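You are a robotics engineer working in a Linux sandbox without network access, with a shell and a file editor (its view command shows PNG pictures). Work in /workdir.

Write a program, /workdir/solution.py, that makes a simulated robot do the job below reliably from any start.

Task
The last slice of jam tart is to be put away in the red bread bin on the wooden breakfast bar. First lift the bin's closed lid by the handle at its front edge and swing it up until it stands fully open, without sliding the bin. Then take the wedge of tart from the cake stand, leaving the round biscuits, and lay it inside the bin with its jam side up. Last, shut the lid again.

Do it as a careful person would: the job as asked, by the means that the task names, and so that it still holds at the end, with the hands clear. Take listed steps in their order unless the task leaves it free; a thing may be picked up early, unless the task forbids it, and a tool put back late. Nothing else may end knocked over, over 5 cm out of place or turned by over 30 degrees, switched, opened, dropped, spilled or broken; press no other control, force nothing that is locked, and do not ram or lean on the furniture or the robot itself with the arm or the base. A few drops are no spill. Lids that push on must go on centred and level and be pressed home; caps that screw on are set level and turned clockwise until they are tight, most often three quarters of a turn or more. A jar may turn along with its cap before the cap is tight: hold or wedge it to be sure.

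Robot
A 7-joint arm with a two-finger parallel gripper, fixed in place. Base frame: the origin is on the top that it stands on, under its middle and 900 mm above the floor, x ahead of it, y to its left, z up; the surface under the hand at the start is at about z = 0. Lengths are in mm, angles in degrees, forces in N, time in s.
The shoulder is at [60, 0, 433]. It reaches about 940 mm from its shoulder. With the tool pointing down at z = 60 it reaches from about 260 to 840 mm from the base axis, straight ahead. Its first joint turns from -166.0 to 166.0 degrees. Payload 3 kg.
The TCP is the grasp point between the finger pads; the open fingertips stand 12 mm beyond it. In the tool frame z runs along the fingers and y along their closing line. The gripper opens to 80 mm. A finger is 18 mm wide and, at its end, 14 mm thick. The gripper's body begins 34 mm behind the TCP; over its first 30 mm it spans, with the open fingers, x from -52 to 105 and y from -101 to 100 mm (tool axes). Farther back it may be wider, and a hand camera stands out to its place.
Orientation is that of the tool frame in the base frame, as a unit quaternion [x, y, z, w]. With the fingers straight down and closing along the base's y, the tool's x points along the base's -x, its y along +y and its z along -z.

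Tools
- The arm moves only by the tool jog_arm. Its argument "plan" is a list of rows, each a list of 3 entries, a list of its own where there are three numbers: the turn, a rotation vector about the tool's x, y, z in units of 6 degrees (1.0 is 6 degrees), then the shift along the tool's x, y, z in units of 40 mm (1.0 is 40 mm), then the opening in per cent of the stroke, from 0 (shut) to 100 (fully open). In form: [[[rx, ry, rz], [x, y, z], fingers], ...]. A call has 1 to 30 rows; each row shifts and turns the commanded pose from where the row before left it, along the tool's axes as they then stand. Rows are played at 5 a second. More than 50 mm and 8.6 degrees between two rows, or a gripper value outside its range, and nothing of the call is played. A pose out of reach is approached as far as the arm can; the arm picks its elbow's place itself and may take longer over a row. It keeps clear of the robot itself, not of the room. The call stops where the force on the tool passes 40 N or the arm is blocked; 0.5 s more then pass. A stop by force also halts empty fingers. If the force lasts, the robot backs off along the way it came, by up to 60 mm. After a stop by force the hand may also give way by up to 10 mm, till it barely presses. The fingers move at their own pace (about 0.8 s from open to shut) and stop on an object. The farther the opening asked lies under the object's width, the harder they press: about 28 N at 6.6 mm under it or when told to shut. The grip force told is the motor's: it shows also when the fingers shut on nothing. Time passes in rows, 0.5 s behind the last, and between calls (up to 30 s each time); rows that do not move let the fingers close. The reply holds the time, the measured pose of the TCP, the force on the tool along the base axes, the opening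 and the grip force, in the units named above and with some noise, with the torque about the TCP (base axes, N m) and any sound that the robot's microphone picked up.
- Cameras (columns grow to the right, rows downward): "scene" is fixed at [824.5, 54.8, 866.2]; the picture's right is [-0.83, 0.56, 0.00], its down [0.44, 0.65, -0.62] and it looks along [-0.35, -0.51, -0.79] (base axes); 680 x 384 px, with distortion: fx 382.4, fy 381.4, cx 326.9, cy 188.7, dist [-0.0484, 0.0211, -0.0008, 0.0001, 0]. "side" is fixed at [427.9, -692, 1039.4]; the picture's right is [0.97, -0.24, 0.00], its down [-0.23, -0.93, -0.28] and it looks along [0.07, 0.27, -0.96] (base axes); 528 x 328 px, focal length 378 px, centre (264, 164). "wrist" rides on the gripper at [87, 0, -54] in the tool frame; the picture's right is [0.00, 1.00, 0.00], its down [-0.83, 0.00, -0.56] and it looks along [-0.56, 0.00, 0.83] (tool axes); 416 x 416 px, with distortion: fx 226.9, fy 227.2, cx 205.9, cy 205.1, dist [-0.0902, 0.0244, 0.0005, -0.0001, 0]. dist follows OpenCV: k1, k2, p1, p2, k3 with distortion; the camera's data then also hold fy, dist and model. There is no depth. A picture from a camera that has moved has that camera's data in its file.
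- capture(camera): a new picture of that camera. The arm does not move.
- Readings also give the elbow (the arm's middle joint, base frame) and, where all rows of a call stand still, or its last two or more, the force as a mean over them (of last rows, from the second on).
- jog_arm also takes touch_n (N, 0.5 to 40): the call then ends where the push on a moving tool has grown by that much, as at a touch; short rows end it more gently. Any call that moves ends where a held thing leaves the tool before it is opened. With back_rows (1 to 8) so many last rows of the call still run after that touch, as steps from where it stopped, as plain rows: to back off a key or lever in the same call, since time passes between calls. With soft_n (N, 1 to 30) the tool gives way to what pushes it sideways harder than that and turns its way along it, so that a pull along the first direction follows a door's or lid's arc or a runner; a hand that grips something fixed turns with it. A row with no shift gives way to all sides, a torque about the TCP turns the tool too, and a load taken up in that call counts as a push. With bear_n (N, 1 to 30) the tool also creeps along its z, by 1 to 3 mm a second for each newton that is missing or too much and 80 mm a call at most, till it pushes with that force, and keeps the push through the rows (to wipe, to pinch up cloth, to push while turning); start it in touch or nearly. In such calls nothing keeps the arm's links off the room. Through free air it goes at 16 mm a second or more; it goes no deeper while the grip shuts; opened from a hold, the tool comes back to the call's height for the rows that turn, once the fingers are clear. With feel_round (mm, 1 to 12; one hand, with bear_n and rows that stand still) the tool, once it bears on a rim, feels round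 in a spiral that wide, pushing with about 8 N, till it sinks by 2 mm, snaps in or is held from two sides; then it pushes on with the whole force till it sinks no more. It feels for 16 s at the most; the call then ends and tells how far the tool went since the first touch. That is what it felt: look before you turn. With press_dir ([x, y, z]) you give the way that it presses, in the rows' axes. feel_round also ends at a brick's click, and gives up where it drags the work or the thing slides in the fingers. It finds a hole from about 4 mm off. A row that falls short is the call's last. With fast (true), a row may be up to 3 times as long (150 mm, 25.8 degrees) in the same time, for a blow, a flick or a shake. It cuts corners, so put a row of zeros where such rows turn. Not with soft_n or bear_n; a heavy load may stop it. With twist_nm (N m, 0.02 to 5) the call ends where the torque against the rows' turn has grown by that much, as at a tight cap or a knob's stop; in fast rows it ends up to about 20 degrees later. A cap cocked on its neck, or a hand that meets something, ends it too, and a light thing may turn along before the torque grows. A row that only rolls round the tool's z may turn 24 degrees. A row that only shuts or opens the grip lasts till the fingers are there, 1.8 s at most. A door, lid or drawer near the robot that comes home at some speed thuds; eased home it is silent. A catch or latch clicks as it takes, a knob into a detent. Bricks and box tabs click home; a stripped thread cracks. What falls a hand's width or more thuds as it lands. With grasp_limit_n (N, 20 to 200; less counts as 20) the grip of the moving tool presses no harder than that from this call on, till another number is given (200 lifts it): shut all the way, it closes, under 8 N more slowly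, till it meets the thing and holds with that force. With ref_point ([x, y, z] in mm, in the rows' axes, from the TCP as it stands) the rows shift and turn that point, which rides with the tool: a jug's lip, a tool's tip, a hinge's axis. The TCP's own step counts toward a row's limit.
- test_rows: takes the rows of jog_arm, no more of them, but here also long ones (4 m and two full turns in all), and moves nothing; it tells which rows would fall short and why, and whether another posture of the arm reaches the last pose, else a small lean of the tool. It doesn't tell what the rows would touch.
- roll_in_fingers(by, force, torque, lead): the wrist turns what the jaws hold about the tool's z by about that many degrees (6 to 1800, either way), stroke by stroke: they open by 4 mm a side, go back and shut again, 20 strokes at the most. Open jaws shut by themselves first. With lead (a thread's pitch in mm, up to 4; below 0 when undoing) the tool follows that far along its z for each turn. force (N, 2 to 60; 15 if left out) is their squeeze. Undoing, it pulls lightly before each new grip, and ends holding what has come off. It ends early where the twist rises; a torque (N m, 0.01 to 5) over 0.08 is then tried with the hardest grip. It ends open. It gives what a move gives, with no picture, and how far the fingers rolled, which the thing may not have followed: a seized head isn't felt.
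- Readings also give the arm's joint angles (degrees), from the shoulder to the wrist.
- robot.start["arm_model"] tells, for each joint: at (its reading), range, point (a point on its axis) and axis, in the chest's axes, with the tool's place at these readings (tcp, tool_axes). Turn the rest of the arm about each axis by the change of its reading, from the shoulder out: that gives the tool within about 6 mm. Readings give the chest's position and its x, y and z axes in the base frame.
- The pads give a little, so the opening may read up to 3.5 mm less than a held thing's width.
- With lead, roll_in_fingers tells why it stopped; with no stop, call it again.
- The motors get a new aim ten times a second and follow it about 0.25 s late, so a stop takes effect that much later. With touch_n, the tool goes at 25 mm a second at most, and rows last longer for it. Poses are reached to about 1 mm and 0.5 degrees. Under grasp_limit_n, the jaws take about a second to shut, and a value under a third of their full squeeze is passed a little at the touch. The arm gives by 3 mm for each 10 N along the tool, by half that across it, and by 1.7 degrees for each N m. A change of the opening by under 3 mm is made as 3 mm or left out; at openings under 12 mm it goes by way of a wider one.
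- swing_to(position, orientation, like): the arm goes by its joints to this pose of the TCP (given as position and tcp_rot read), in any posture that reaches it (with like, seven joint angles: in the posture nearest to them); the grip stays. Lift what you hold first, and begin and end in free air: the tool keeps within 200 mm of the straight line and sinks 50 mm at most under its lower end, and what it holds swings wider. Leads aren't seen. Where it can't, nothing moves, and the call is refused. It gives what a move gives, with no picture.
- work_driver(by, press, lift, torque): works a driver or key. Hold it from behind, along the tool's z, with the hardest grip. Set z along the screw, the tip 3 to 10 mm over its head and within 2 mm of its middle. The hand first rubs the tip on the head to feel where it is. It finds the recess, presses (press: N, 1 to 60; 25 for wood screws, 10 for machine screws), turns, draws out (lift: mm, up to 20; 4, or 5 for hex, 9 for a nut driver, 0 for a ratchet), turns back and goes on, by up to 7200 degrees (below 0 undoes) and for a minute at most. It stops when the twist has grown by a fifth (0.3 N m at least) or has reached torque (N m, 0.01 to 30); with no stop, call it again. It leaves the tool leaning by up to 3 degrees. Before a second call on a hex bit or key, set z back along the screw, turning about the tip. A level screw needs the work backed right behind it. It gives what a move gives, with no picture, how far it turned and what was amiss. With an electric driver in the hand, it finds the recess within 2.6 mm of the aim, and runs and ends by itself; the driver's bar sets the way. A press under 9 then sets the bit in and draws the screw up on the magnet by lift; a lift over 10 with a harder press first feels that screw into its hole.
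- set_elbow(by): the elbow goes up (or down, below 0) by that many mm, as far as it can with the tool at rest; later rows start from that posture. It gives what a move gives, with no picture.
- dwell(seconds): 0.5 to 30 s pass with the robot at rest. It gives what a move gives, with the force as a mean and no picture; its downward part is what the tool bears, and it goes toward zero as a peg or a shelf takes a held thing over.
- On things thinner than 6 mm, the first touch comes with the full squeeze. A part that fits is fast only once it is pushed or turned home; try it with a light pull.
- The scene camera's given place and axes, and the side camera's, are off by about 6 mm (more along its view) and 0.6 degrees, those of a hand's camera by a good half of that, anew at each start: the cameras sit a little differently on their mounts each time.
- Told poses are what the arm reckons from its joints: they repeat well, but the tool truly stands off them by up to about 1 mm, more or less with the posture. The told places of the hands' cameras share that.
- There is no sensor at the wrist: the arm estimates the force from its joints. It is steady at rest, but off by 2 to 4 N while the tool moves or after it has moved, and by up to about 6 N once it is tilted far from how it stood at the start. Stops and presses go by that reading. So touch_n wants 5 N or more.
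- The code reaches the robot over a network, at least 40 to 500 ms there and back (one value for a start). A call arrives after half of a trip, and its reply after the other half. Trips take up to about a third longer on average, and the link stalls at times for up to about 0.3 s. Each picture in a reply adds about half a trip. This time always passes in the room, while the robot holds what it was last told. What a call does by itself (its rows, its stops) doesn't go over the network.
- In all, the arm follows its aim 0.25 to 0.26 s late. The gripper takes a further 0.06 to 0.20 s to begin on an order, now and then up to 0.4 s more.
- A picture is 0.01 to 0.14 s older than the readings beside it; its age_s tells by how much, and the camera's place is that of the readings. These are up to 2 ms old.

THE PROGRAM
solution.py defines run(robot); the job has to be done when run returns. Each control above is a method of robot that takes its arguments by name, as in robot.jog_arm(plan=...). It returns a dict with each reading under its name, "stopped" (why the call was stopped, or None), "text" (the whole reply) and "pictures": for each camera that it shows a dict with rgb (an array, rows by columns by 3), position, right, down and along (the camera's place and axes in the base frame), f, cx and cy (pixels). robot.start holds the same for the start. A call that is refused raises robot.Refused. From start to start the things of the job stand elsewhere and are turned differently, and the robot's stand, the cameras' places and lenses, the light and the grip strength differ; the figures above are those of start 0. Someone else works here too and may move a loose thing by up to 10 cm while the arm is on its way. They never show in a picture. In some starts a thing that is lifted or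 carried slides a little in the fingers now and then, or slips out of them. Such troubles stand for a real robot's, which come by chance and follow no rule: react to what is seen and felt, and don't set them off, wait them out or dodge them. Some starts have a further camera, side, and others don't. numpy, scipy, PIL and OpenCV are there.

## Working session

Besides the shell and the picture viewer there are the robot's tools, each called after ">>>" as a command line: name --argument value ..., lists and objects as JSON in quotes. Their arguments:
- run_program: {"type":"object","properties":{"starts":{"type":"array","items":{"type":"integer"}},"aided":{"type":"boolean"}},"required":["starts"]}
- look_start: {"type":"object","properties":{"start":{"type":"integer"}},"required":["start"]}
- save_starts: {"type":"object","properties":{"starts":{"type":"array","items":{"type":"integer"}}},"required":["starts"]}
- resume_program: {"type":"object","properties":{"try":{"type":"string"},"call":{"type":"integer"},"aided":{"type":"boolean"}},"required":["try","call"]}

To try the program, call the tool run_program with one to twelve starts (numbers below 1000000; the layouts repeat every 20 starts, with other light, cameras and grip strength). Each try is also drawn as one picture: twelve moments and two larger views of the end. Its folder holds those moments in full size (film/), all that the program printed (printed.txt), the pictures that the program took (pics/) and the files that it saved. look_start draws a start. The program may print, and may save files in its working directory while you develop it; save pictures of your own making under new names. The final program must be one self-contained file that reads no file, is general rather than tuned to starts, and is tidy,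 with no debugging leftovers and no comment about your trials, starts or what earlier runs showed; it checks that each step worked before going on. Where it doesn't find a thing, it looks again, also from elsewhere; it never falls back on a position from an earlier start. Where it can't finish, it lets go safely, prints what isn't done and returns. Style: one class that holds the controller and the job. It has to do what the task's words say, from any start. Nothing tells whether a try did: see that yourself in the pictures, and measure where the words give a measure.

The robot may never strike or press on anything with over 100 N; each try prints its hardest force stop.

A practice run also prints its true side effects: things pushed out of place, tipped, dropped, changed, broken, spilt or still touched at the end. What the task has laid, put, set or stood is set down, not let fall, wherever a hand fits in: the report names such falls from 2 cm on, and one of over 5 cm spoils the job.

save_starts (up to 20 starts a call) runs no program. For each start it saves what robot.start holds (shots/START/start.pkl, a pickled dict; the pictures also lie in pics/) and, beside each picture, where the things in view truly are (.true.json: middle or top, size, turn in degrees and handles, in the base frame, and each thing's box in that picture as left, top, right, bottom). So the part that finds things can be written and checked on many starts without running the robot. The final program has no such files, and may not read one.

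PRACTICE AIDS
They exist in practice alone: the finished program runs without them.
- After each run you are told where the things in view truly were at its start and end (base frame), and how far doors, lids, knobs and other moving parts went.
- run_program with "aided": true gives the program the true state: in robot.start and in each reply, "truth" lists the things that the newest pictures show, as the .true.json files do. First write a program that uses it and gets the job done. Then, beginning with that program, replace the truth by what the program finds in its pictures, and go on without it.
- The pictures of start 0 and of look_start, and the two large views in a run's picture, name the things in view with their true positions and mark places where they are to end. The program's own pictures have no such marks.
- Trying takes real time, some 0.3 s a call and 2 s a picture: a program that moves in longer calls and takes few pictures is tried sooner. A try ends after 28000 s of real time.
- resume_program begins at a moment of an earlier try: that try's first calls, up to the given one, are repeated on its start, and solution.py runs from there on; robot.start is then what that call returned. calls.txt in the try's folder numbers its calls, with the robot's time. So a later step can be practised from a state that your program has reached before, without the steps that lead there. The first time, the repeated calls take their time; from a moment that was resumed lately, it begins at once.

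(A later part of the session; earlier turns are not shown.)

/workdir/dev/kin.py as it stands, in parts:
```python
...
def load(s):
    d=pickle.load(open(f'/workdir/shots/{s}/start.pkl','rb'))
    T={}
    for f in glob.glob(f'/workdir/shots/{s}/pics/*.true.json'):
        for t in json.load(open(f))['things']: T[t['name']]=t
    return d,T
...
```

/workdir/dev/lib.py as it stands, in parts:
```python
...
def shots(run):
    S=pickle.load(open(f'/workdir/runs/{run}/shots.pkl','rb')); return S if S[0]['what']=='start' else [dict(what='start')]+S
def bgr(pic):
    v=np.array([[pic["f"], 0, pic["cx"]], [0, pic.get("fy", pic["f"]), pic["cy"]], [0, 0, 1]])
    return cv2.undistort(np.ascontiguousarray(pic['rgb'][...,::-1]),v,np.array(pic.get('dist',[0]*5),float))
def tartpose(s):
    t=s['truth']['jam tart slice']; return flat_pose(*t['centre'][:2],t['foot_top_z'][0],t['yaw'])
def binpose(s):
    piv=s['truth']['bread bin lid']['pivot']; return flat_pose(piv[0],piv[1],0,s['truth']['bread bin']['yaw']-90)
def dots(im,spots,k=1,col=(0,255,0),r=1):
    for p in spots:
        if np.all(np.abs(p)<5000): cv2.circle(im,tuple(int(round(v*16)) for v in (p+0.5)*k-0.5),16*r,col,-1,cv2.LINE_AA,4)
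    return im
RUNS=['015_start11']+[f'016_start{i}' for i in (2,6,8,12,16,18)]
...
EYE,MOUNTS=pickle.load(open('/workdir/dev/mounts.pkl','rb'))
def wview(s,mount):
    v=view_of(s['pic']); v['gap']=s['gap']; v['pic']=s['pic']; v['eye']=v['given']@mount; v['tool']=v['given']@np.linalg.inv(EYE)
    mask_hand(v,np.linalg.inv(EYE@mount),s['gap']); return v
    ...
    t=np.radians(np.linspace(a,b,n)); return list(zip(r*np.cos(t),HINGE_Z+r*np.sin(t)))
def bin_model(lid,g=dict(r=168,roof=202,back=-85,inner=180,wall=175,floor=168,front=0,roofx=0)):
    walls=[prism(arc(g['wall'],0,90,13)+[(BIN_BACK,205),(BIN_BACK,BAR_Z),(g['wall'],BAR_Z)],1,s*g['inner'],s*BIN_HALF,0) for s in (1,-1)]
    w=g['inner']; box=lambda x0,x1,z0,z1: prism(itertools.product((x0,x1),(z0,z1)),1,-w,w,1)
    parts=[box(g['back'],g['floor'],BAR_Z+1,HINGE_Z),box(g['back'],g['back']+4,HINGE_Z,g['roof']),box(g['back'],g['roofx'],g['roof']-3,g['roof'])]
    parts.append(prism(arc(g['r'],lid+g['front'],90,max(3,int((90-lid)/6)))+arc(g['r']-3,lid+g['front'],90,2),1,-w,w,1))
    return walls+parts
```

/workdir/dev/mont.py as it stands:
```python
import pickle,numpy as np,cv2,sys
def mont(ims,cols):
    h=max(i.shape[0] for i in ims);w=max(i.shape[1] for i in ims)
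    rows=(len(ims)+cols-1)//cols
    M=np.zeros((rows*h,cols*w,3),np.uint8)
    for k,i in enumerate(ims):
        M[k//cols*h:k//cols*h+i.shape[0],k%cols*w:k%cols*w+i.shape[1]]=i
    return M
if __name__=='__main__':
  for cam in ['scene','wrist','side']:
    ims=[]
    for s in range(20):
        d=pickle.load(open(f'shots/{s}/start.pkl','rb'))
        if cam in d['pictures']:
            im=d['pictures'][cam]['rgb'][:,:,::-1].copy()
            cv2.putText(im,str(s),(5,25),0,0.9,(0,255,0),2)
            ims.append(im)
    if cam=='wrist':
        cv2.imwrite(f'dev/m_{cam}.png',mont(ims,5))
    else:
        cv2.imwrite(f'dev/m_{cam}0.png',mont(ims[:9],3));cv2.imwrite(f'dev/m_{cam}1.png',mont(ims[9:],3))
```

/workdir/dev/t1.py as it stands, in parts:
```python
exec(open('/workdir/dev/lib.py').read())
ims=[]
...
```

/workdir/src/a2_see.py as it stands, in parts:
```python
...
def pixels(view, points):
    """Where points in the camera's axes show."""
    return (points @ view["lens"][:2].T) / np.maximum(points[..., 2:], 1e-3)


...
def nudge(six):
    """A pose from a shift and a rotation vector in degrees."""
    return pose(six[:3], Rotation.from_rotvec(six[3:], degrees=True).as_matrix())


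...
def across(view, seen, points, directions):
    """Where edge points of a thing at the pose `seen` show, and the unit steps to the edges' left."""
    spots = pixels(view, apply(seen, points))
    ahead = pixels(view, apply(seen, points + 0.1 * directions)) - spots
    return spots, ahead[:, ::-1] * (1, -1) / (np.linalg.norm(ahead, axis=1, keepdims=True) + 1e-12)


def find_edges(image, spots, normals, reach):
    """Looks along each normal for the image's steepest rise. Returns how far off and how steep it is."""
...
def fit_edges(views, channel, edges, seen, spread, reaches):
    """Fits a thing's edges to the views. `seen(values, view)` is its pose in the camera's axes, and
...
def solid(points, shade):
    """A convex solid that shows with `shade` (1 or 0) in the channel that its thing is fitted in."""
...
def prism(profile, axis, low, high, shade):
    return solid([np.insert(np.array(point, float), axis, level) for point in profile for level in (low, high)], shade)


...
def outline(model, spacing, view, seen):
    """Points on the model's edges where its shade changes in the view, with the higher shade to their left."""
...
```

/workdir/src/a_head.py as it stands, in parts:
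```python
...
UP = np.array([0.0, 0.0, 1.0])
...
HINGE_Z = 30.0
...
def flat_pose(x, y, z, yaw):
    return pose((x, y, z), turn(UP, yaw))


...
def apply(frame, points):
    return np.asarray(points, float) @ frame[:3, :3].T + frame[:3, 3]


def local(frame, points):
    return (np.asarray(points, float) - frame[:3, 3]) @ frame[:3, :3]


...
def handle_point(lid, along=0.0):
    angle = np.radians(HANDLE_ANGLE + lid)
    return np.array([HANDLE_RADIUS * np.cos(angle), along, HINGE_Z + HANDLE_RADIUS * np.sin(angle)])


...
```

View /workdir/dev/a.png

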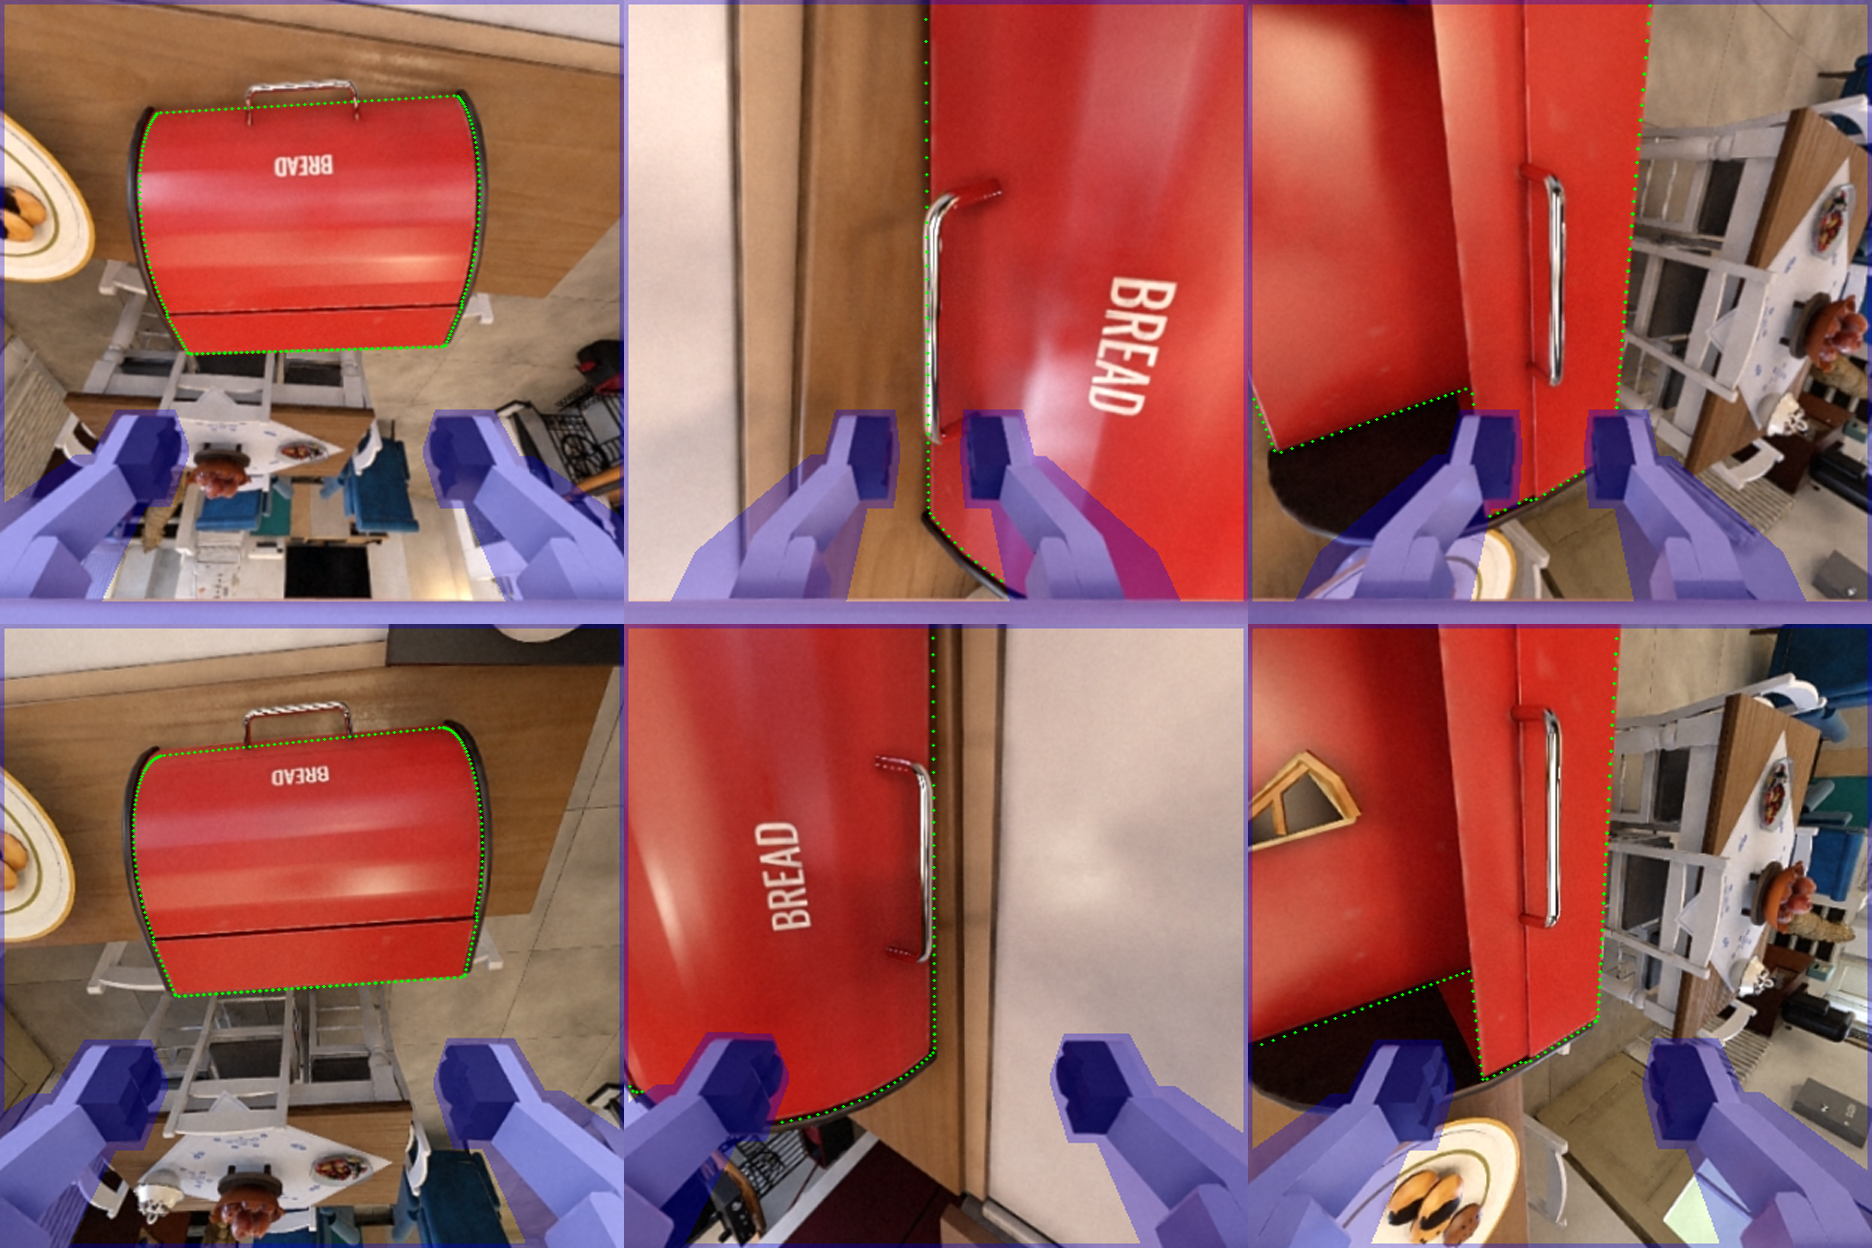

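```bash
cd /workdir; python3 - <<'EOF'
import re
s=open('dev/lib.py').read()
s=s.replace("    return walls+parts","    parts.append(solid([handle_point(lid,y)*(k,1,k)+(dx,0,HINGE_Z*(1-k)+dz) for y in (-58,58) for k in (0.85,1) for dx,dz in ((7,0),(0,7),(-7,0),(0,-7))],np.nan))\n    return walls+parts")
open('dev/lib.py','w').write(s)
EOF
cat > dev/t2.py <<'EOF'
exec(open('/workdir/dev/lib.py').read())
g=dict(r=168,roof=202,back=-85,inner=180,wall=175,floor=168,front=0,roofx=0)
D={}
for r in RUNS:
    S=shots(r); V=[]
    for s in S[1:]:
        if s['what']=='bin':
            v=wview(s,MOUNTS[r]); v['lid']=78*(s['truth']['bread bin lid']['now']>40); V.append(v)
    D[r]=[V,binpose(S[1]),binpose(S[1])]
def fit(V,B,M,spread=(10,10,.01,.01,.01,2),reach=(5,3,2)):
    val,share=fit_edges(V,'red',lambda v,s:outline(M[v['lid']],8,v,s),lambda x,v:np.linalg.inv(v['eye'])@B@nudge(x),np.array(spread),reach)
    return val,share
def cost(g):
    M={l:bin_model(l,g) for l in (0,78)}; c=[]
    for V,B,_ in D.values():
        for v in V:
            seen=np.linalg.inv(v['eye'])@B; P,Dd=outline(M[v['lid']],8,v,seen); sp,n=across(v,seen,P,Dd); off,st=find_edges(v['red'],sp,n,4)
            c.append(np.log1p((off/0.7)**2).mean())
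    return np.mean(c)
for it in range(3):
    M={l:bin_model(l,g) for l in (0,78)}
    for r,d in D.items():
        val,share=fit(d[0],d[2],M,(.03,.03,.001,.001,.001,.5)); d[1]=d[2]@nudge(val)
    best=cost(g)
    for k in g:
        if k=='roofx': continue
        for step in (1.,-1.,0.4,-0.4):
            while True:
                h=dict(g); h[k]+=step; c=cost(h)
                if c<best-1e-4: g,best=h,c
                else: break
    print(best,g)
M={l:bin_model(l,g) for l in (0,78)}
for r,(V,B,T) in D.items():
    print(r)
    for name,W in (('top',V[:1]),('top+1',V[:2]),('top+2',V[:3]),('open',V[3:4]),('all',V)):
        val,share=fit(W,T,M); print('  ',name,val[[0,1,5]],round(share,2),end='')
    val,share=fit(V,T,M,(10,10,10,1,1,2)); print('  free',val)
EOF
time python3 dev/t2.py
```

```text
1.09572044315995 {'r': 168.6, 'roof': 204.0, 'back': -85.4, 'inner': 179.6, 'wall': 175.4, 'floor': 166.6, 'front': 1.0, 'roofx': 0}
0.945052765099619 {'r': 169.2, 'roof': 203.6, 'back': -85.80000000000001, 'inner': 179.0, 'wall': 175.4, 'floor': 166.6, 'front': -2.0, 'roofx': 0}
0.8929117717097687 {'r': 169.2, 'roof': 203.2, 'back': -86.4, 'inner': 179.0, 'wall': 175.4, 'floor': 166.6, 'front': -2.0, 'roofx': 0}
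015_start11
   top [1.05 1.57 0.02] 0.76   top+1 [ 0.2   1.88 -0.13] 0.82   top+2 [ 0.25  1.98 -0.26] 0.86   open [-0.1  -0.71  0.15] 0.91   all [ 0.18  0.9  -0.19] 0.86  free [ 2.25 -0.51  1.73 -0.2  -0.21  0.  ]
016_start2
   top [2.62 1.19 0.23] 0.63   top+1 [ 1.68  0.96 -0.14] 0.75   top+2 [ 1.34  1.02 -0.25] 0.76   open [0.36 0.92 0.02] 0.92   all [ 0.69  1.38 -0.25] 0.83  free [ 1.75  0.79  0.77 -0.26 -0.18 -0.02]
016_start6
   top [ 3.98  0.59 -0.36] 0.95   top+1 [ 3.6  -0.24 -0.28] 0.67   top+2 [ 2.5  -1.44  0.29] 0.7   open [-0.11 -1.65 -0.6 ] 0.94   all [ 0.02 -1.25 -0.65] 0.75  free [ 1.58 -2.53  1.57 -0.96  0.27  0.54]
016_start8
   top [ 0.08 -0.05 -0.44] 0.78   top+1 [-0.2   0.08 -0.51] 0.78   top+2 [-0.53 -0.01 -0.55] 0.8   open [-1.81  0.39 -0.16] 0.89   all [-1.33 -0.08 -0.32] 0.83  free [ 1.6   2.4   1.81  0.56 -0.59 -0.86]
016_start12
   top [0.75 1.4  1.04] 0.89   top+1 [0.42 1.51 1.05] 0.87   top+2 [0.   1.63 1.02] 0.86   open [-2.2  -0.96  0.52] 0.95   all [-0.6  -0.24  0.26] 0.83  free [ 0.08  0.9   0.8  -0.54 -0.02  0.54]
016_start16
   top [-1.74  3.49 -0.28] 0.68   top+1 [ 0.65  2.76 -0.44] 0.71   top+2 [ 0.67  2.92 -0.56] 0.72   open [ 1.47  2.35 -0.23] 0.92   all [ 0.82  3.12 -0.5 ] 0.81  free [ 2.11  1.63  1.13 -0.12 -0.15 -0.31]
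016_start18
   top [1.78 0.28 0.4 ] 0.89   top+1 [1.71 0.26 0.36] 0.81   top+2 [1.53 0.2  0.38] 0.79   open [ 0.8  -2.17  0.16] 0.99   all [ 0.87 -1.5   0.04] 0.87  free [ 1.16 -1.48  0.01 -0.66 -0.08  0.58]
real	0m18.773s
user	0m18.809s
sys	0m0.216s
```

```bash
cd /workdir; sed -i 's/g=dict(r=168,roof=202,back=-85,inner=180,wall=175,floor=168,front=0,roofx=0)):/g=dict(r=169.2,roof=203.2,back=-86.4,inner=179,wall=175.4,floor=167,front=-1.5,roofx=0)):/' dev/lib.py
cat > dev/t3.py <<'EOF'
exec(open('/workdir/dev/lib.py').read())
def ortho(v,F,z,k=6,xr=(-66,66),yr=(-36,36)):
    X,Y=np.meshgrid(np.arange(xr[0]*k,xr[1]*k)/k,-np.arange(yr[0]*k,yr[1]*k)/k)
    uv=pixels(v,apply(np.linalg.inv(v['eye'])@F,np.stack([X,Y,X*0+z],-1))).astype(np.float32)
    im=cv2.remap(bgr(v['pic']),uv[...,0],uv[...,1],cv2.INTER_CUBIC); im=(255*(im/255.)**0.8).astype(np.uint8)
    for x in range(-60,61,10):
        for y in range(-30,31,10): cv2.circle(im,((x-xr[0])*k,(-y-yr[0])*k),2 if x and y else 3,(255,255,0) if x and y else (0,255,0),-1)
    cv2.putText(im,str(local(F,v['eye'][:3,3]).round()),(5,15),0,0.5,(255,0,0),1)
    return im
out=[]
for r,i in (('016_start2',8),('016_start8',7),('016_start6',8),('016_start18',7),('016_start2',15),('016_start16',15)):
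    s=shots(r)[i]; out.append(ortho(wview(s,MOUNTS[r]),tartpose(s),13))
cv2.imwrite('/workdir/dev/a.png',mont(out,2))
EOF
python3 dev/t3.py
```

```text
(no output)
```

View /workdir/dev/a.png

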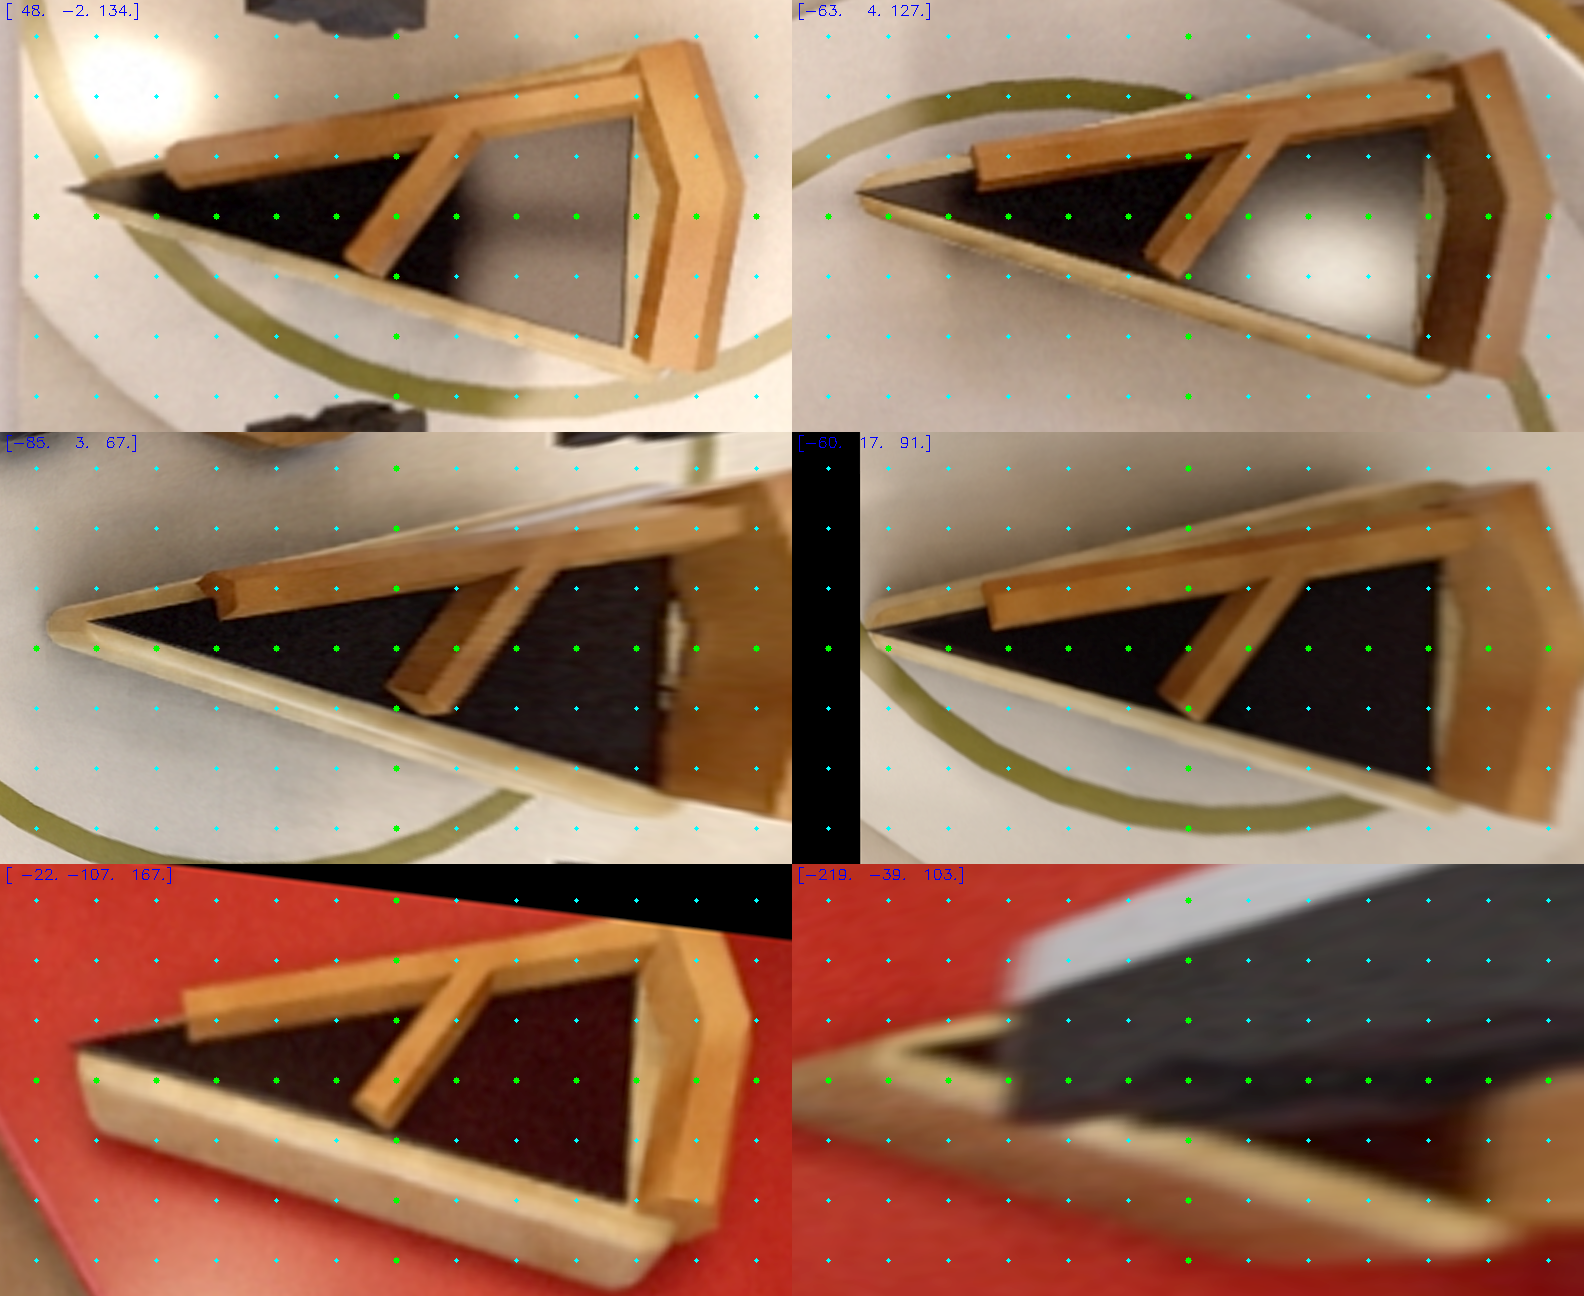

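```bash
cd /workdir; cat >> src/a2_see.py <<'EOF'


def rod(a, b, width, height, shade):
    """A level six-sided rod from a to b with a flat top."""
    side = np.cross(np.subtract(b, a), UP)
    side *= width / 2 / np.linalg.norm(side)
    ring = [share * side + level * height / 2 * UP for share, level in
            ((1, 0), (0.5, 1), (-0.5, 1), (-1, 0), (-0.5, -1), (0.5, -1))]
    return solid([np.add(end, point) for end in (a, b) for point in ring], shade)
EOF
cat > dev/t4.py <<'EOF'
exec(open('/workdir/dev/lib.py').read())
# frame along the wedge's bisector
SK=flat_pose(0,1.55,0,-1.9)
g=dict(tip=-54.5,tw=1.5,bx=42,bw=27,bz=14,bev=2,jt=-53,jy=0,jx=38.5,jw=21,jw2=21,jz=15,
 l0x=-37,l0y=5.5,l1x=39,l1y=20,lz=14.5,lw=7.5,lh=6,d0x=-4,d0y=-9,d1x=11,d1y=13,dz=14.5,dw=7.5,dh=6,
 c0x=46,c0y=-26,c1x=50,c1y=4,c2x=44,c2y=27,cz=13,cw=13,ch=12)
def model(g):
    G=type('G',(),g)
    tri=lambda i:[(G.tip+i,s*max(G.tw-i,0.1)) for s in (1,-1)]+[(G.bx-i,s*(G.bw-i)) for s in (1,-1)]
    base=solid([(*p,z) for i,z in ((G.bev,0),(0,2.5),(0,G.bz-2.5),(G.bev,G.bz)) for p in tri(i)],1)
    jam=prism([(G.jt,G.jy),(G.jx,G.jw),(G.jx,-G.jw2)],2,G.bz-1.5,G.jz,0)
    return [base,jam,rod((G.l0x,G.l0y,G.lz),(G.l1x,G.l1y,G.lz),G.lw,G.lh,1),rod((G.d0x,G.d0y,G.dz),(G.d1x,G.d1y,G.dz),G.dw,G.dh,1),
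       rod((G.c0x,G.c0y,G.cz),(G.c1x,G.c1y+1,G.cz),G.cw,G.ch,1),rod((G.c1x,G.c1y-1,G.cz),(G.c2x,G.c2y,G.cz),G.cw,G.ch,1)]
if __name__=='__main__':
  D=[]
  for r in RUNS:
    S=shots(r); V=[]
    for i in (6,7,8,9):
        s=S[i]; v=wview(s,MOUNTS[r]); v['T']=tartpose(s)@SK; v['name']=(r,i); V.append(v)
    D+=V
  for r,i in (('016_start2',15),('016_start2',16),('016_start6',16),('016_start6',15),('016_start18',15)):
    s=shots(r)[i]; v=wview(s,MOUNTS[r]); v['T']=tartpose(s)@SK; v['name']=(r,i); D.append(v)
  def cost(g):
    M=model(g); c=[]
    for v in D:
        seen=v['seen']; P,Dd=outline(M,4,v,seen); sp,n=across(v,seen,P,Dd); off,st=find_edges(v['pastry'],sp,n,3)
        c.append(np.log1p((off/0.6)**2))
    return np.concatenate(c).mean()
  for it in range(4):
    M=model(g); E=[]
    for v in D:
        val,share=fit_edges([v],'pastry',partial(outline,M,3),lambda x,v:np.linalg.inv(v['eye'])@v['T']@nudge(x),np.array([2,2,.1,.02,.02,2]),(5,3,2)); v['val']=val; E.append([*val[[0,1,2,5]],share])
    m=np.mean(E,0); print(m,np.std(E,0))
    for v in D: v['seen']=np.linalg.inv(v['eye'])@v['T']@nudge(v['val']-[m[0],0,m[2],0,0,0])
    best=cost(g)
    for k in g:
        for step in ((1.,-1.,0.4,-0.4) if it<2 else (0.3,-0.3)):
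            for _ in range(4):
                h=dict(g); h[k]=round(h[k]+step,1); c=cost(h)
                if c<best-5e-4: g,best=h,c
                else: break
    print(best,g,flush=True)
  pickle.dump(g,open('/workdir/dev/tart_g.pkl','wb'))
  for v,e in zip(D,E): print(v['name'],np.array(e))
EOF
time python3 dev/t4.py
```

```text
[ 1.38 -0.37  0.01 -0.18  0.48] [1.92 0.93 0.01 0.88 0.12]
1.4955710944388905 {'tip': -53.1, 'tw': 1.5, 'bx': 43.0, 'bw': 27, 'bz': 15.0, 'bev': 1.6, 'jt': -52.6, 'jy': 0, 'jx': 38.5, 'jw': 21, 'jw2': 21, 'jz': 15, 'l0x': -36.0, 'l0y': 5.5, 'l1x': 39, 'l1y': 20, 'lz': 14.5, 'lw': 7.5, 'lh': 6, 'd0x': -4, 'd0y': -9, 'd1x': 11, 'd1y': 13, 'dz': 14.5, 'dw': 7.5, 'dh': 6, 'c0x': 48.4, 'c0y': -26, 'c1x': 52.0, 'c1y': 4.4, 'c2x': 44, 'c2y': 26.6, 'cz': 13.6, 'cw': 13, 'ch': 12.4}
[-0.85 -0.4   0.01  0.01  0.58] [2.83 0.9  0.01 0.88 0.13]
1.2205303913666368 {'tip': -57.1, 'tw': 1.5, 'bx': 43.0, 'bw': 27, 'bz': 15.0, 'bev': 1.6, 'jt': -52.6, 'jy': 0, 'jx': 38.5, 'jw': 21, 'jw2': 21, 'jz': 15, 'l0x': -37.0, 'l0y': 5.5, 'l1x': 38.0, 'l1y': 20.4, 'lz': 14.1, 'lw': 7.5, 'lh': 6, 'd0x': -4, 'd0y': -9, 'd1x': 11, 'd1y': 13, 'dz': 14.5, 'dw': 7.5, 'dh': 6, 'c0x': 46.4, 'c0y': -26, 'c1x': 52.0, 'c1y': 5.4, 'c2x': 43.4, 'c2y': 26.6, 'cz': 13.6, 'cw': 13.4, 'ch': 12.4}
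[-0.24 -0.49  0.   -0.21  0.61] [2.54 0.79 0.01 1.04 0.13]
1.1495052660732201 {'tip': -57.4, 'tw': 1.5, 'bx': 43.0, 'bw': 27, 'bz': 15.0, 'bev': 1.6, 'jt': -52.6, 'jy': 0, 'jx': 38.5, 'jw': 21, 'jw2': 21, 'jz': 15, 'l0x': -36.7, 'l0y': 5.5, 'l1x': 38.0, 'l1y': 20.7, 'lz': 14.1, 'lw': 7.5, 'lh': 6, 'd0x': -4, 'd0y': -9, 'd1x': 11, 'd1y': 13, 'dz': 14.5, 'dw': 7.5, 'dh': 6, 'c0x': 46.1, 'c0y': -26, 'c1x': 51.7, 'c1y': 4.8, 'c2x': 43.1, 'c2y': 26.9, 'cz': 13.6, 'cw': 13.7, 'ch': 12.4}
[-0.2  -0.51  0.   -0.27  0.62] [2.49 0.81 0.01 1.05 0.13]
1.1192091657564351 {'tip': -57.7, 'tw': 1.5, 'bx': 42.7, 'bw': 27, 'bz': 15.0, 'bev': 1.3, 'jt': -52.6, 'jy': 0, 'jx': 38.5, 'jw': 21, 'jw2': 21, 'jz': 15, 'l0x': -36.7, 'l0y': 5.5, 'l1x': 38.0, 'l1y': 20.7, 'lz': 14.1, 'lw': 7.5, 'lh': 6, 'd0x': -4, 'd0y': -9, 'd1x': 11, 'd1y': 13, 'dz': 14.5, 'dw': 7.5, 'dh': 6, 'c0x': 45.8, 'c0y': -26, 'c1x': 51.4, 'c1y': 4.8, 'c2x': 42.8, 'c2y': 26.9, 'cz': 13.6, 'cw': 14.0, 'ch': 12.7}
('015_start11', 6) [ 0.16 -1.5  -0.   -1.29  0.72]
('015_start11', 7) [ 1.04 -0.51 -0.    1.71  0.64]
('015_start11', 8) [ 1.25 -0.36  0.01  1.72  0.54]
('015_start11', 9) [ 3.51 -0.52 -0.01 -1.41  0.47]
('016_start2', 6) [-1.58 -0.71 -0.   -0.49  0.83]
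('016_start2', 7) [-0.78 -0.15 -0.01 -0.92  0.71]
('016_start2', 8) [-0.21 -0.29  0.   -1.03  0.73]
('016_start2', 9) [-0.43 -0.41 -0.01 -0.01  0.57]
('016_start6', 6) [ 0.83  0.16 -0.    0.99  0.67]
('016_start6', 7) [ 1.16 -0.06  0.01  1.18  0.66]
('016_start6', 8) [1.82 0.18 0.02 1.37 0.49]
('016_start6', 9) [0.27 0.28 0.03 0.7  0.37]
('016_start8', 6) [-2.36 -1.36 -0.01 -1.3   0.77]
('016_start8', 7) [-1.93 -1.31  0.   -1.35  0.76]
('016_start8', 8) [-1.68 -1.17 -0.01 -1.42  0.78]
('016_start8', 9) [-1.14 -0.81  0.03 -1.19  0.6 ]
('016_start12', 6) [ 0.93 -0.99 -0.   -0.76  0.83]
('016_start12', 7) [ 2.21 -0.72  0.02 -0.77  0.65]
('016_start12', 8) [-1.42 -1.24 -0.   -0.99  0.55]
('016_start12', 9) [-1.51 -1.04  0.01 -0.71  0.39]
('016_start16', 6) [ 0.62 -1.44 -0.01 -1.33  0.8 ]
('016_start16', 7) [ 1.32 -0.91 -0.01 -1.09  0.72]
('016_start16', 8) [ 3.68 -0.42  0.02 -1.24  0.65]
('016_start16', 9) [-1.71 -1.18  0.02 -1.01  0.43]
('016_start18', 6) [-0.31 -0.52 -0.01  1.26  0.66]
('016_start18', 7) [ 0.38 -0.67 -0.01  0.9   0.69]
('016_start18', 8) [ 2.59  0.72 -0.    1.45  0.6 ]
('016_start18', 9) [-0.42 -1.49  0.04 -0.64  0.33]
('016_start2', 15) [ 1.22  2.31  0.01 -0.56  0.45]
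('016_start2', 16) [ 0.62 -0.4  -0.   -0.37  0.6 ]
('016_start6', 16) [ 0.85 -1.52  0.    0.76  0.68]
('016_start6', 15) [-5.37  0.52 -0.02 -1.13  0.56]
('016_start18', 15) [-10.07   0.71  -0.04   0.03   0.66]
real	0m30.537s
user	0m30.586s
sys	0m0.160s
```

```bash
cd /workdir; cat > dev/t5.py <<'EOF'
__name__='x'
exec(open('/workdir/dev/t4.py').read())
g=pickle.load(open('/workdir/dev/tart_g.pkl','rb')); M=model(g); ims=[]
for r,i in (('016_start2',8),('016_start6',8),('016_start16',8),('016_start18',9)):
    s=shots(r)[i]; v=wview(s,MOUNTS[r]); seen=np.linalg.inv(v['eye'])@tartpose(s)@SK
    P,Dd=outline(M,2,v,seen); sp,n=across(v,seen,P,Dd); c=pixels(v,apply(seen,(5,0,10))).astype(int); k=2.5
    a=cv2.resize(bgr(s['pic']),None,fx=k,fy=k,interpolation=cv2.INTER_CUBIC)
    b=cv2.resize(cv2.cvtColor(np.clip(v['pastry']*400+30,0,255).astype(np.uint8),cv2.COLOR_GRAY2BGR),None,fx=k,fy=k,interpolation=cv2.INTER_CUBIC)
    y0=int(max(0,c[1]-90)*k); x0=int((c[0]-85)*k)
    ims.append(np.vstack([im[y0:y0+600,x0:x0+425] for im in (dots(a,sp,k),b)]))
cv2.imwrite('/workdir/dev/a.png',mont(ims,4))
EOF
python3 dev/t5.py
```

```text
(no output)
```

View /workdir/dev/a.png

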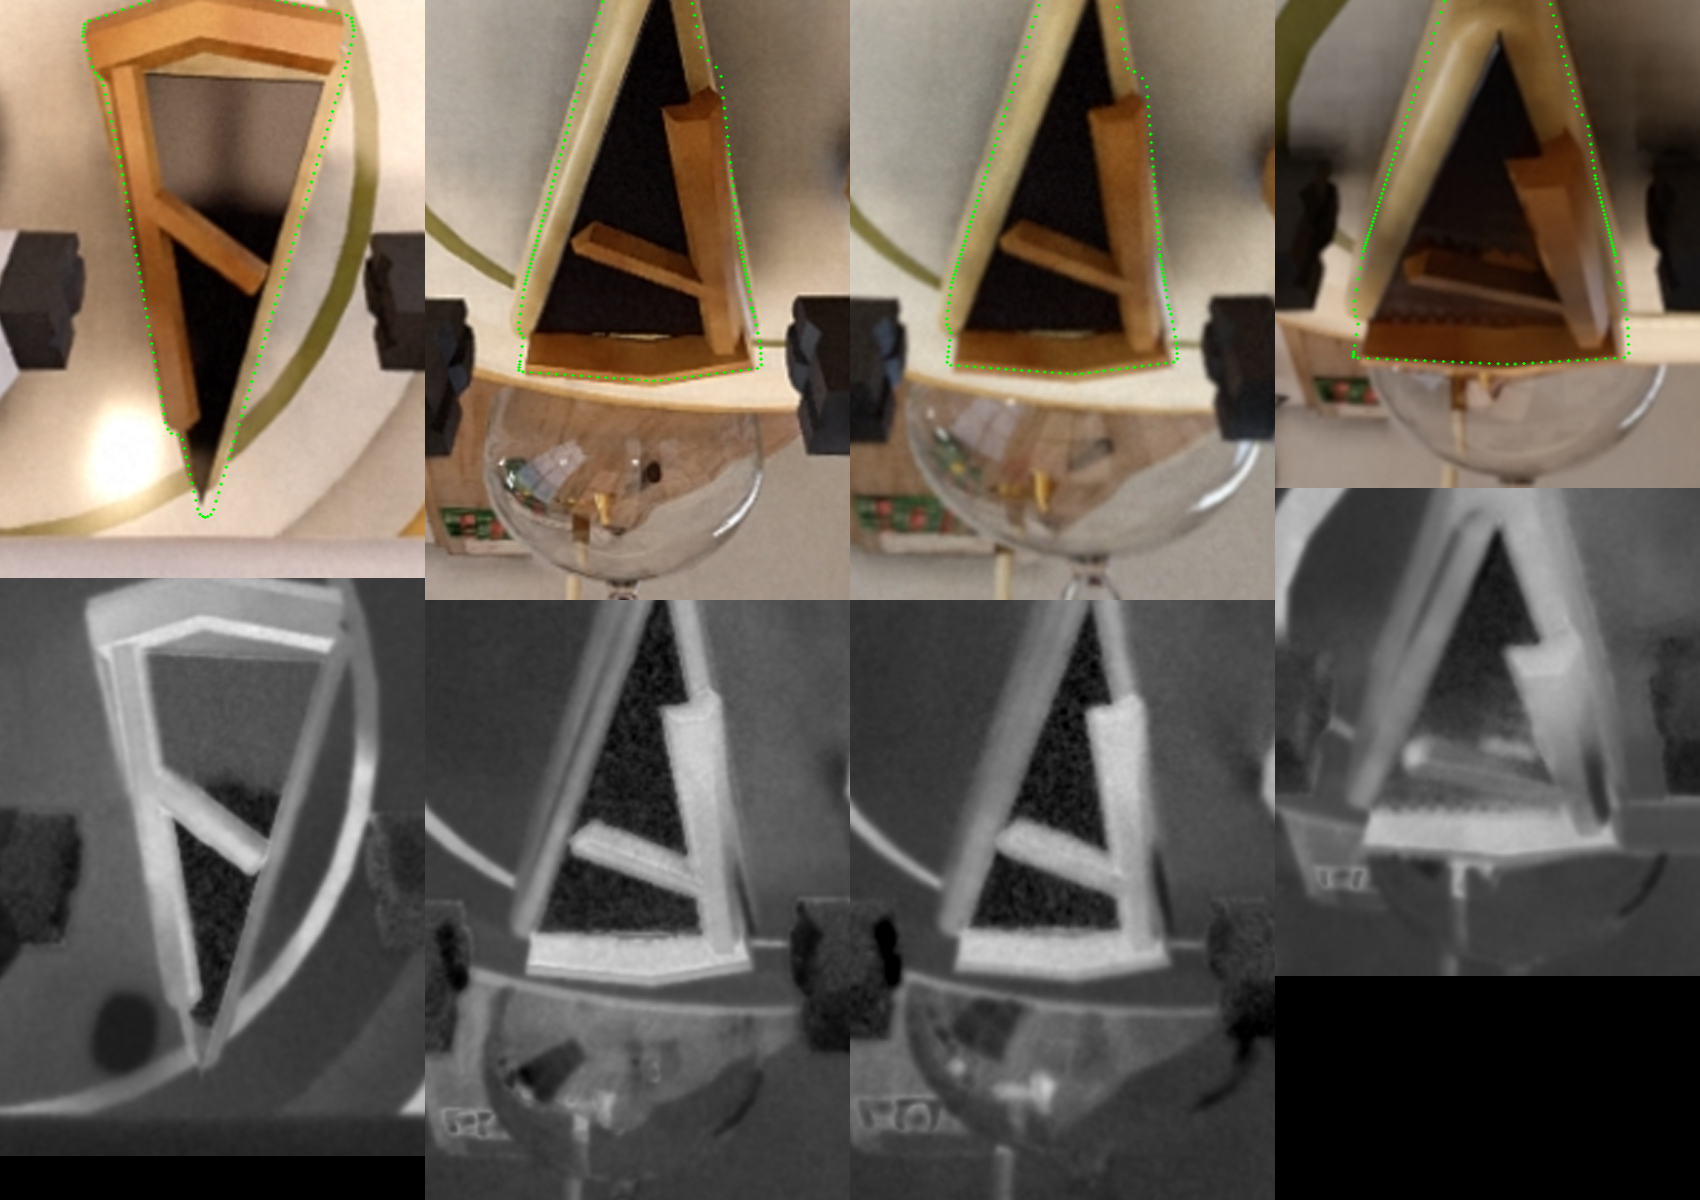

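```bash
cd /workdir; python3 - <<'EOF'
s=open('src/a2_see.py').read()
s=s[:s.index('def rod(')].rstrip()+'\n'
open('src/a2_see.py','w').write(s)
EOF
cat > dev/t4.py <<'EOF'
exec(open('/workdir/dev/lib.py').read())
from scipy.optimize import least_squares
from scipy.sparse import lil_matrix
SK=flat_pose(0,1.55,0,-1.9)
g=dict(tip=-54.,tw=1.5,bx=43,bw=27,bz=14,bev=1.5,jt=-53,jy=0,jx=38.5,jw=21,jw2=21,
 l0x=-37,l0y=5.5,l1x=39,l1y=20,d0x=-4,d0y=-9,d1x=11,d1y=13,w0=6.5,w1=7,w2=4,z1=15.6,z2=17.5,
 c0x=46,c0y=-24,c1x=51,c1y=4,c2x=44,c2y=26,cw0=8,cw1=13,cw2=7,cz0=9,cz1=14.5,cz2=20)
def rodv(a,b,prof):
    side=np.cross((*np.subtract(b,a),0),UP); side/=np.linalg.norm(side)
    return np.array([np.array((*e,z))+s*w/2*side for e in (a,b) for w,z in prof for s in (1,-1)])
def verts(g):
    G=type('G',(),g); jz=G.bz+0.5
    tri=lambda i:[(G.tip+i,s*(G.tw-0.5*i)) for s in (1,-1)]+[(G.bx-i,s*(G.bw-i)) for s in (1,-1)]
    base=np.array([(*p,z) for i,z in ((G.bev,0),(0,2.5),(0,G.bz-2.5),(G.bev,G.bz)) for p in tri(i)])
    jam=np.array([(*p,z) for p in [(G.jt,G.jy),(G.jx,G.jw),(G.jx,-G.jw2)] for z in (G.bz,jz)])
    sp=((G.w0,jz),(G.w1,G.z1),(G.w2,G.z2)); cp=((G.cw0,G.cz0),(G.cw1,G.cz1),(G.cw2,G.cz2))
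    return [base,jam,rodv((G.l0x,G.l0y),(G.l1x,G.l1y),sp),rodv((G.d0x,G.d0y),(G.d1x,G.d1y),sp),
            rodv((G.c0x,G.c0y),(G.c1x,G.c1y+.8),cp),rodv((G.c1x,G.c1y-.8),(G.c2x,G.c2y),cp)]
def model(g): return [solid(V,int(k!=1)) for k,V in enumerate(verts(g))]
def bary(P,M,V):
    E=np.vstack([p['edges'] for p in M]); V=np.vstack(V)
    a,d=E[:,0],E[:,1]-E[:,0]; t=np.clip(((P[:,None]-a)*d).sum(-1)/(d*d).sum(-1),0,1); k=np.linalg.norm(P[:,None]-a-t[...,None]*d,axis=-1).argmin(1)
    idx=lambda Q:np.linalg.norm(Q[:,None]-V,axis=-1).argmin(1)
    W=np.zeros((len(P),len(V))); n=np.arange(len(P)); W[n,idx(E[k,0])]+=1-t[n,k]; W[n,idx(E[k,1])]+=t[n,k]; return W
def tart_views(list_):
    D=[]
    for r,i in list_:
        s=shots(r)[i]; v=wview(s,MOUNTS[r]); v['T']=tartpose(s)@SK; v['name']=(r,i); v['val']=np.zeros(6); D.append(v)
    return D
if __name__=='__main__':
  D=tart_views([(r,i) for r in RUNS for i in (6,7,8,9)]+[('016_start2',15),('016_start2',16),('016_start6',16)])
  keys=list(g); g0=np.array([g[k] for k in keys],float); x=g0.copy(); SP=np.array([1,1,.8,.3,.3,.7]); n=len(keys)
  for it,reach in enumerate((5,4,3,3,2,2,2,2)):
    gg=dict(zip(keys,x)); V=verts(gg); M=model(gg); dV=[(np.vstack(verts(dict(zip(keys,x+0.01*e))))-np.vstack(V))/0.01 for e in np.eye(n)]
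    J=[];R=[];W=[]
    for k,v in enumerate(D):
        f=lambda val:np.linalg.inv(v['eye'])@v['T']@nudge(val); seen=f(v['val'])
        P,Dd=outline(M,2.5,v,seen); sp,nn=across(v,seen,P,Dd); off,st=find_edges(v['pastry'],sp,nn,reach); B=bary(P,M,V)
        j=np.zeros((len(P),n+6*len(D)))
        for q in range(n): j[:,q]=((pixels(v,apply(seen,P+0.01*B@dV[q]))-sp)*nn).sum(1)/0.01
        for q in range(6): j[:,n+6*k+q]=((pixels(v,apply(f(v['val']+0.01*np.eye(6)[q]),P))-sp)*nn).sum(1)/0.01
        J.append(j);R.append(off);W.append(np.clip(st/0.02-0.5,0,1))
    J=np.vstack(J);R=np.concatenate(R);W=np.concatenate(W); cur=np.r_[x-g0,np.concatenate([v['val'] for v in D])]; pr=8/np.r_[np.full(n,1.5),np.tile(SP,len(D))]**2; d=np.zeros(len(cur))
    for _ in range(4):
        w=W/(1+((J@d-R)/max(reach/2.5,0.8))**2)**2
        d=np.linalg.solve((J.T*w)@J+np.diag(pr),(J.T*w)@R-pr*cur)
    x+=d[:n]
    for k,v in enumerate(D): v['val']+=d[n+6*k:n+6*k+6]
    print(np.median(abs(R)),np.mean(abs(R)<1.2),np.mean([v['val'] for v in D],0),np.std([v['val'] for v in D],0))
  g=dict(zip(keys,x.round(1).tolist())); print(g); pickle.dump(g,open('/workdir/dev/tart_g.pkl','wb'))
  for a in range(0,len(D),4): print(D[a]['name'],*[v['val'][[0,1,2,5]].round(1) for v in D[a:a+4]])
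EOF
time python3 dev/t4.py; python3 dev/t5.py
```

```text
1.8314389288425446 0.330804248861912 [ 0.05 -0.13  0.05 -0.   -0.01 -0.06] [0.7  0.29 0.33 0.03 0.05 0.26]
0.6211154796183109 0.7509825940482875 [ 0.04 -0.22  0.02  0.   -0.01 -0.1 ] [0.66 0.36 0.35 0.02 0.05 0.29]
0.5261155003681779 0.8009207589285714 [ 0.04 -0.21  0.02  0.   -0.01 -0.08] [0.6  0.38 0.33 0.02 0.04 0.28]
0.5024532176321372 0.8029238122012933 [ 0.03 -0.2   0.02 -0.   -0.01 -0.08] [0.6  0.39 0.33 0.02 0.04 0.28]
0.5 0.8356972335346159 [ 0.03 -0.18  0.03  0.   -0.   -0.06] [0.52 0.37 0.28 0.01 0.03 0.24]
0.5 0.8218926553672317 [ 0.03 -0.18  0.03  0.   -0.   -0.06] [0.51 0.36 0.28 0.01 0.03 0.24]
0.5 0.8197576099210823 [ 0.03 -0.18  0.03  0.   -0.   -0.06] [0.51 0.36 0.28 0.01 0.03 0.24]
0.5 0.8180921516133578 [ 0.03 -0.18  0.03  0.   -0.   -0.06] [0.51 0.36 0.27 0.01 0.03 0.24]
{'tip': -53.2, 'tw': 2.9, 'bx': 42.7, 'bw': 28.5, 'bz': 15.0, 'bev': 1.7, 'jt': -51.7, 'jy': 0.9, 'jx': 37.4, 'jw': 20.9, 'jw2': 20.9, 'l0x': -35.2, 'l0y': 5.1, 'l1x': 39.2, 'l1y': 19.1, 'd0x': -4.2, 'd0y': -9.6, 'd1x': 11.6, 'd1y': 12.6, 'w0': 7.8, 'w1': 8.0, 'w2': 5.2, 'z1': 16.3, 'z2': 19.5, 'c0x': 46.2, 'c0y': -23.8, 'c1x': 51.0, 'c1y': 4.0, 'c2x': 43.1, 'c2y': 25.1, 'cw0': 8.0, 'cw1': 13.0, 'cw2': 6.6, 'cz0': 9.0, 'cz1': 15.1, 'cz2': 20.6}
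('015_start11', 6) [ 0.3 -0.6 -0.1 -0.2] [ 0.4 -0.8  0.1 -0.2] [ 0.1 -0.8  0.2 -0.3] [-0.1 -0.6  0.6 -0.2]
('016_start2', 6) [-0.5 -0.  -0.1  0.1] [ 0.1  0.5 -0.3  0.1] [ 0.5  0.2 -0.  -0. ] [ 0.4 -0.1  0.3  0.2]
('016_start6', 6) [ 0.6 -0.1 -0.  -0.5] [ 0.4 -0.4  0.1 -0.5] [ 0.  -0.2  0.2 -0.4] [ 0.2 -0.1  0.1 -0.4]
('016_start8', 6) [-1.1 -0.3 -0.3 -0.3] [-1.3 -0.3 -0.4 -0.1] [-1.2 -0.3 -0.5 -0.3] [-0.8  0.1 -0.4 -0.4]
('016_start12', 6) [ 0.5 -0.2  0.   0.2] [ 0.2 -0.3  0.4  0.3] [ 0.1 -0.2  0.5  0.3] [ 0.2 -0.1  0.3  0.3]
('016_start16', 6) [ 0.3 -0.2 -0.1 -0.1] [ 0.4 -0.1  0.1  0.1] [ 0.3 -0.2  0.5  0. ] [-0.3 -0.2  0.1 -0. ]
('016_start18', 6) [ 0.3 -0.5 -0.3 -0.1] [ 0.2 -0.6 -0.2  0.2] [ 0.2 -0.1  0.2  0. ] [-0.1 -0.6 -0.3  0.1]
('016_start2', 15) [-0.3  0.1  0.2  0. ] [0.6 0.4 0.1 0.1] [0.4 0.9 0.  0.3]
real	0m3.709s
user	0m4.737s
sys	0m0.287s
```

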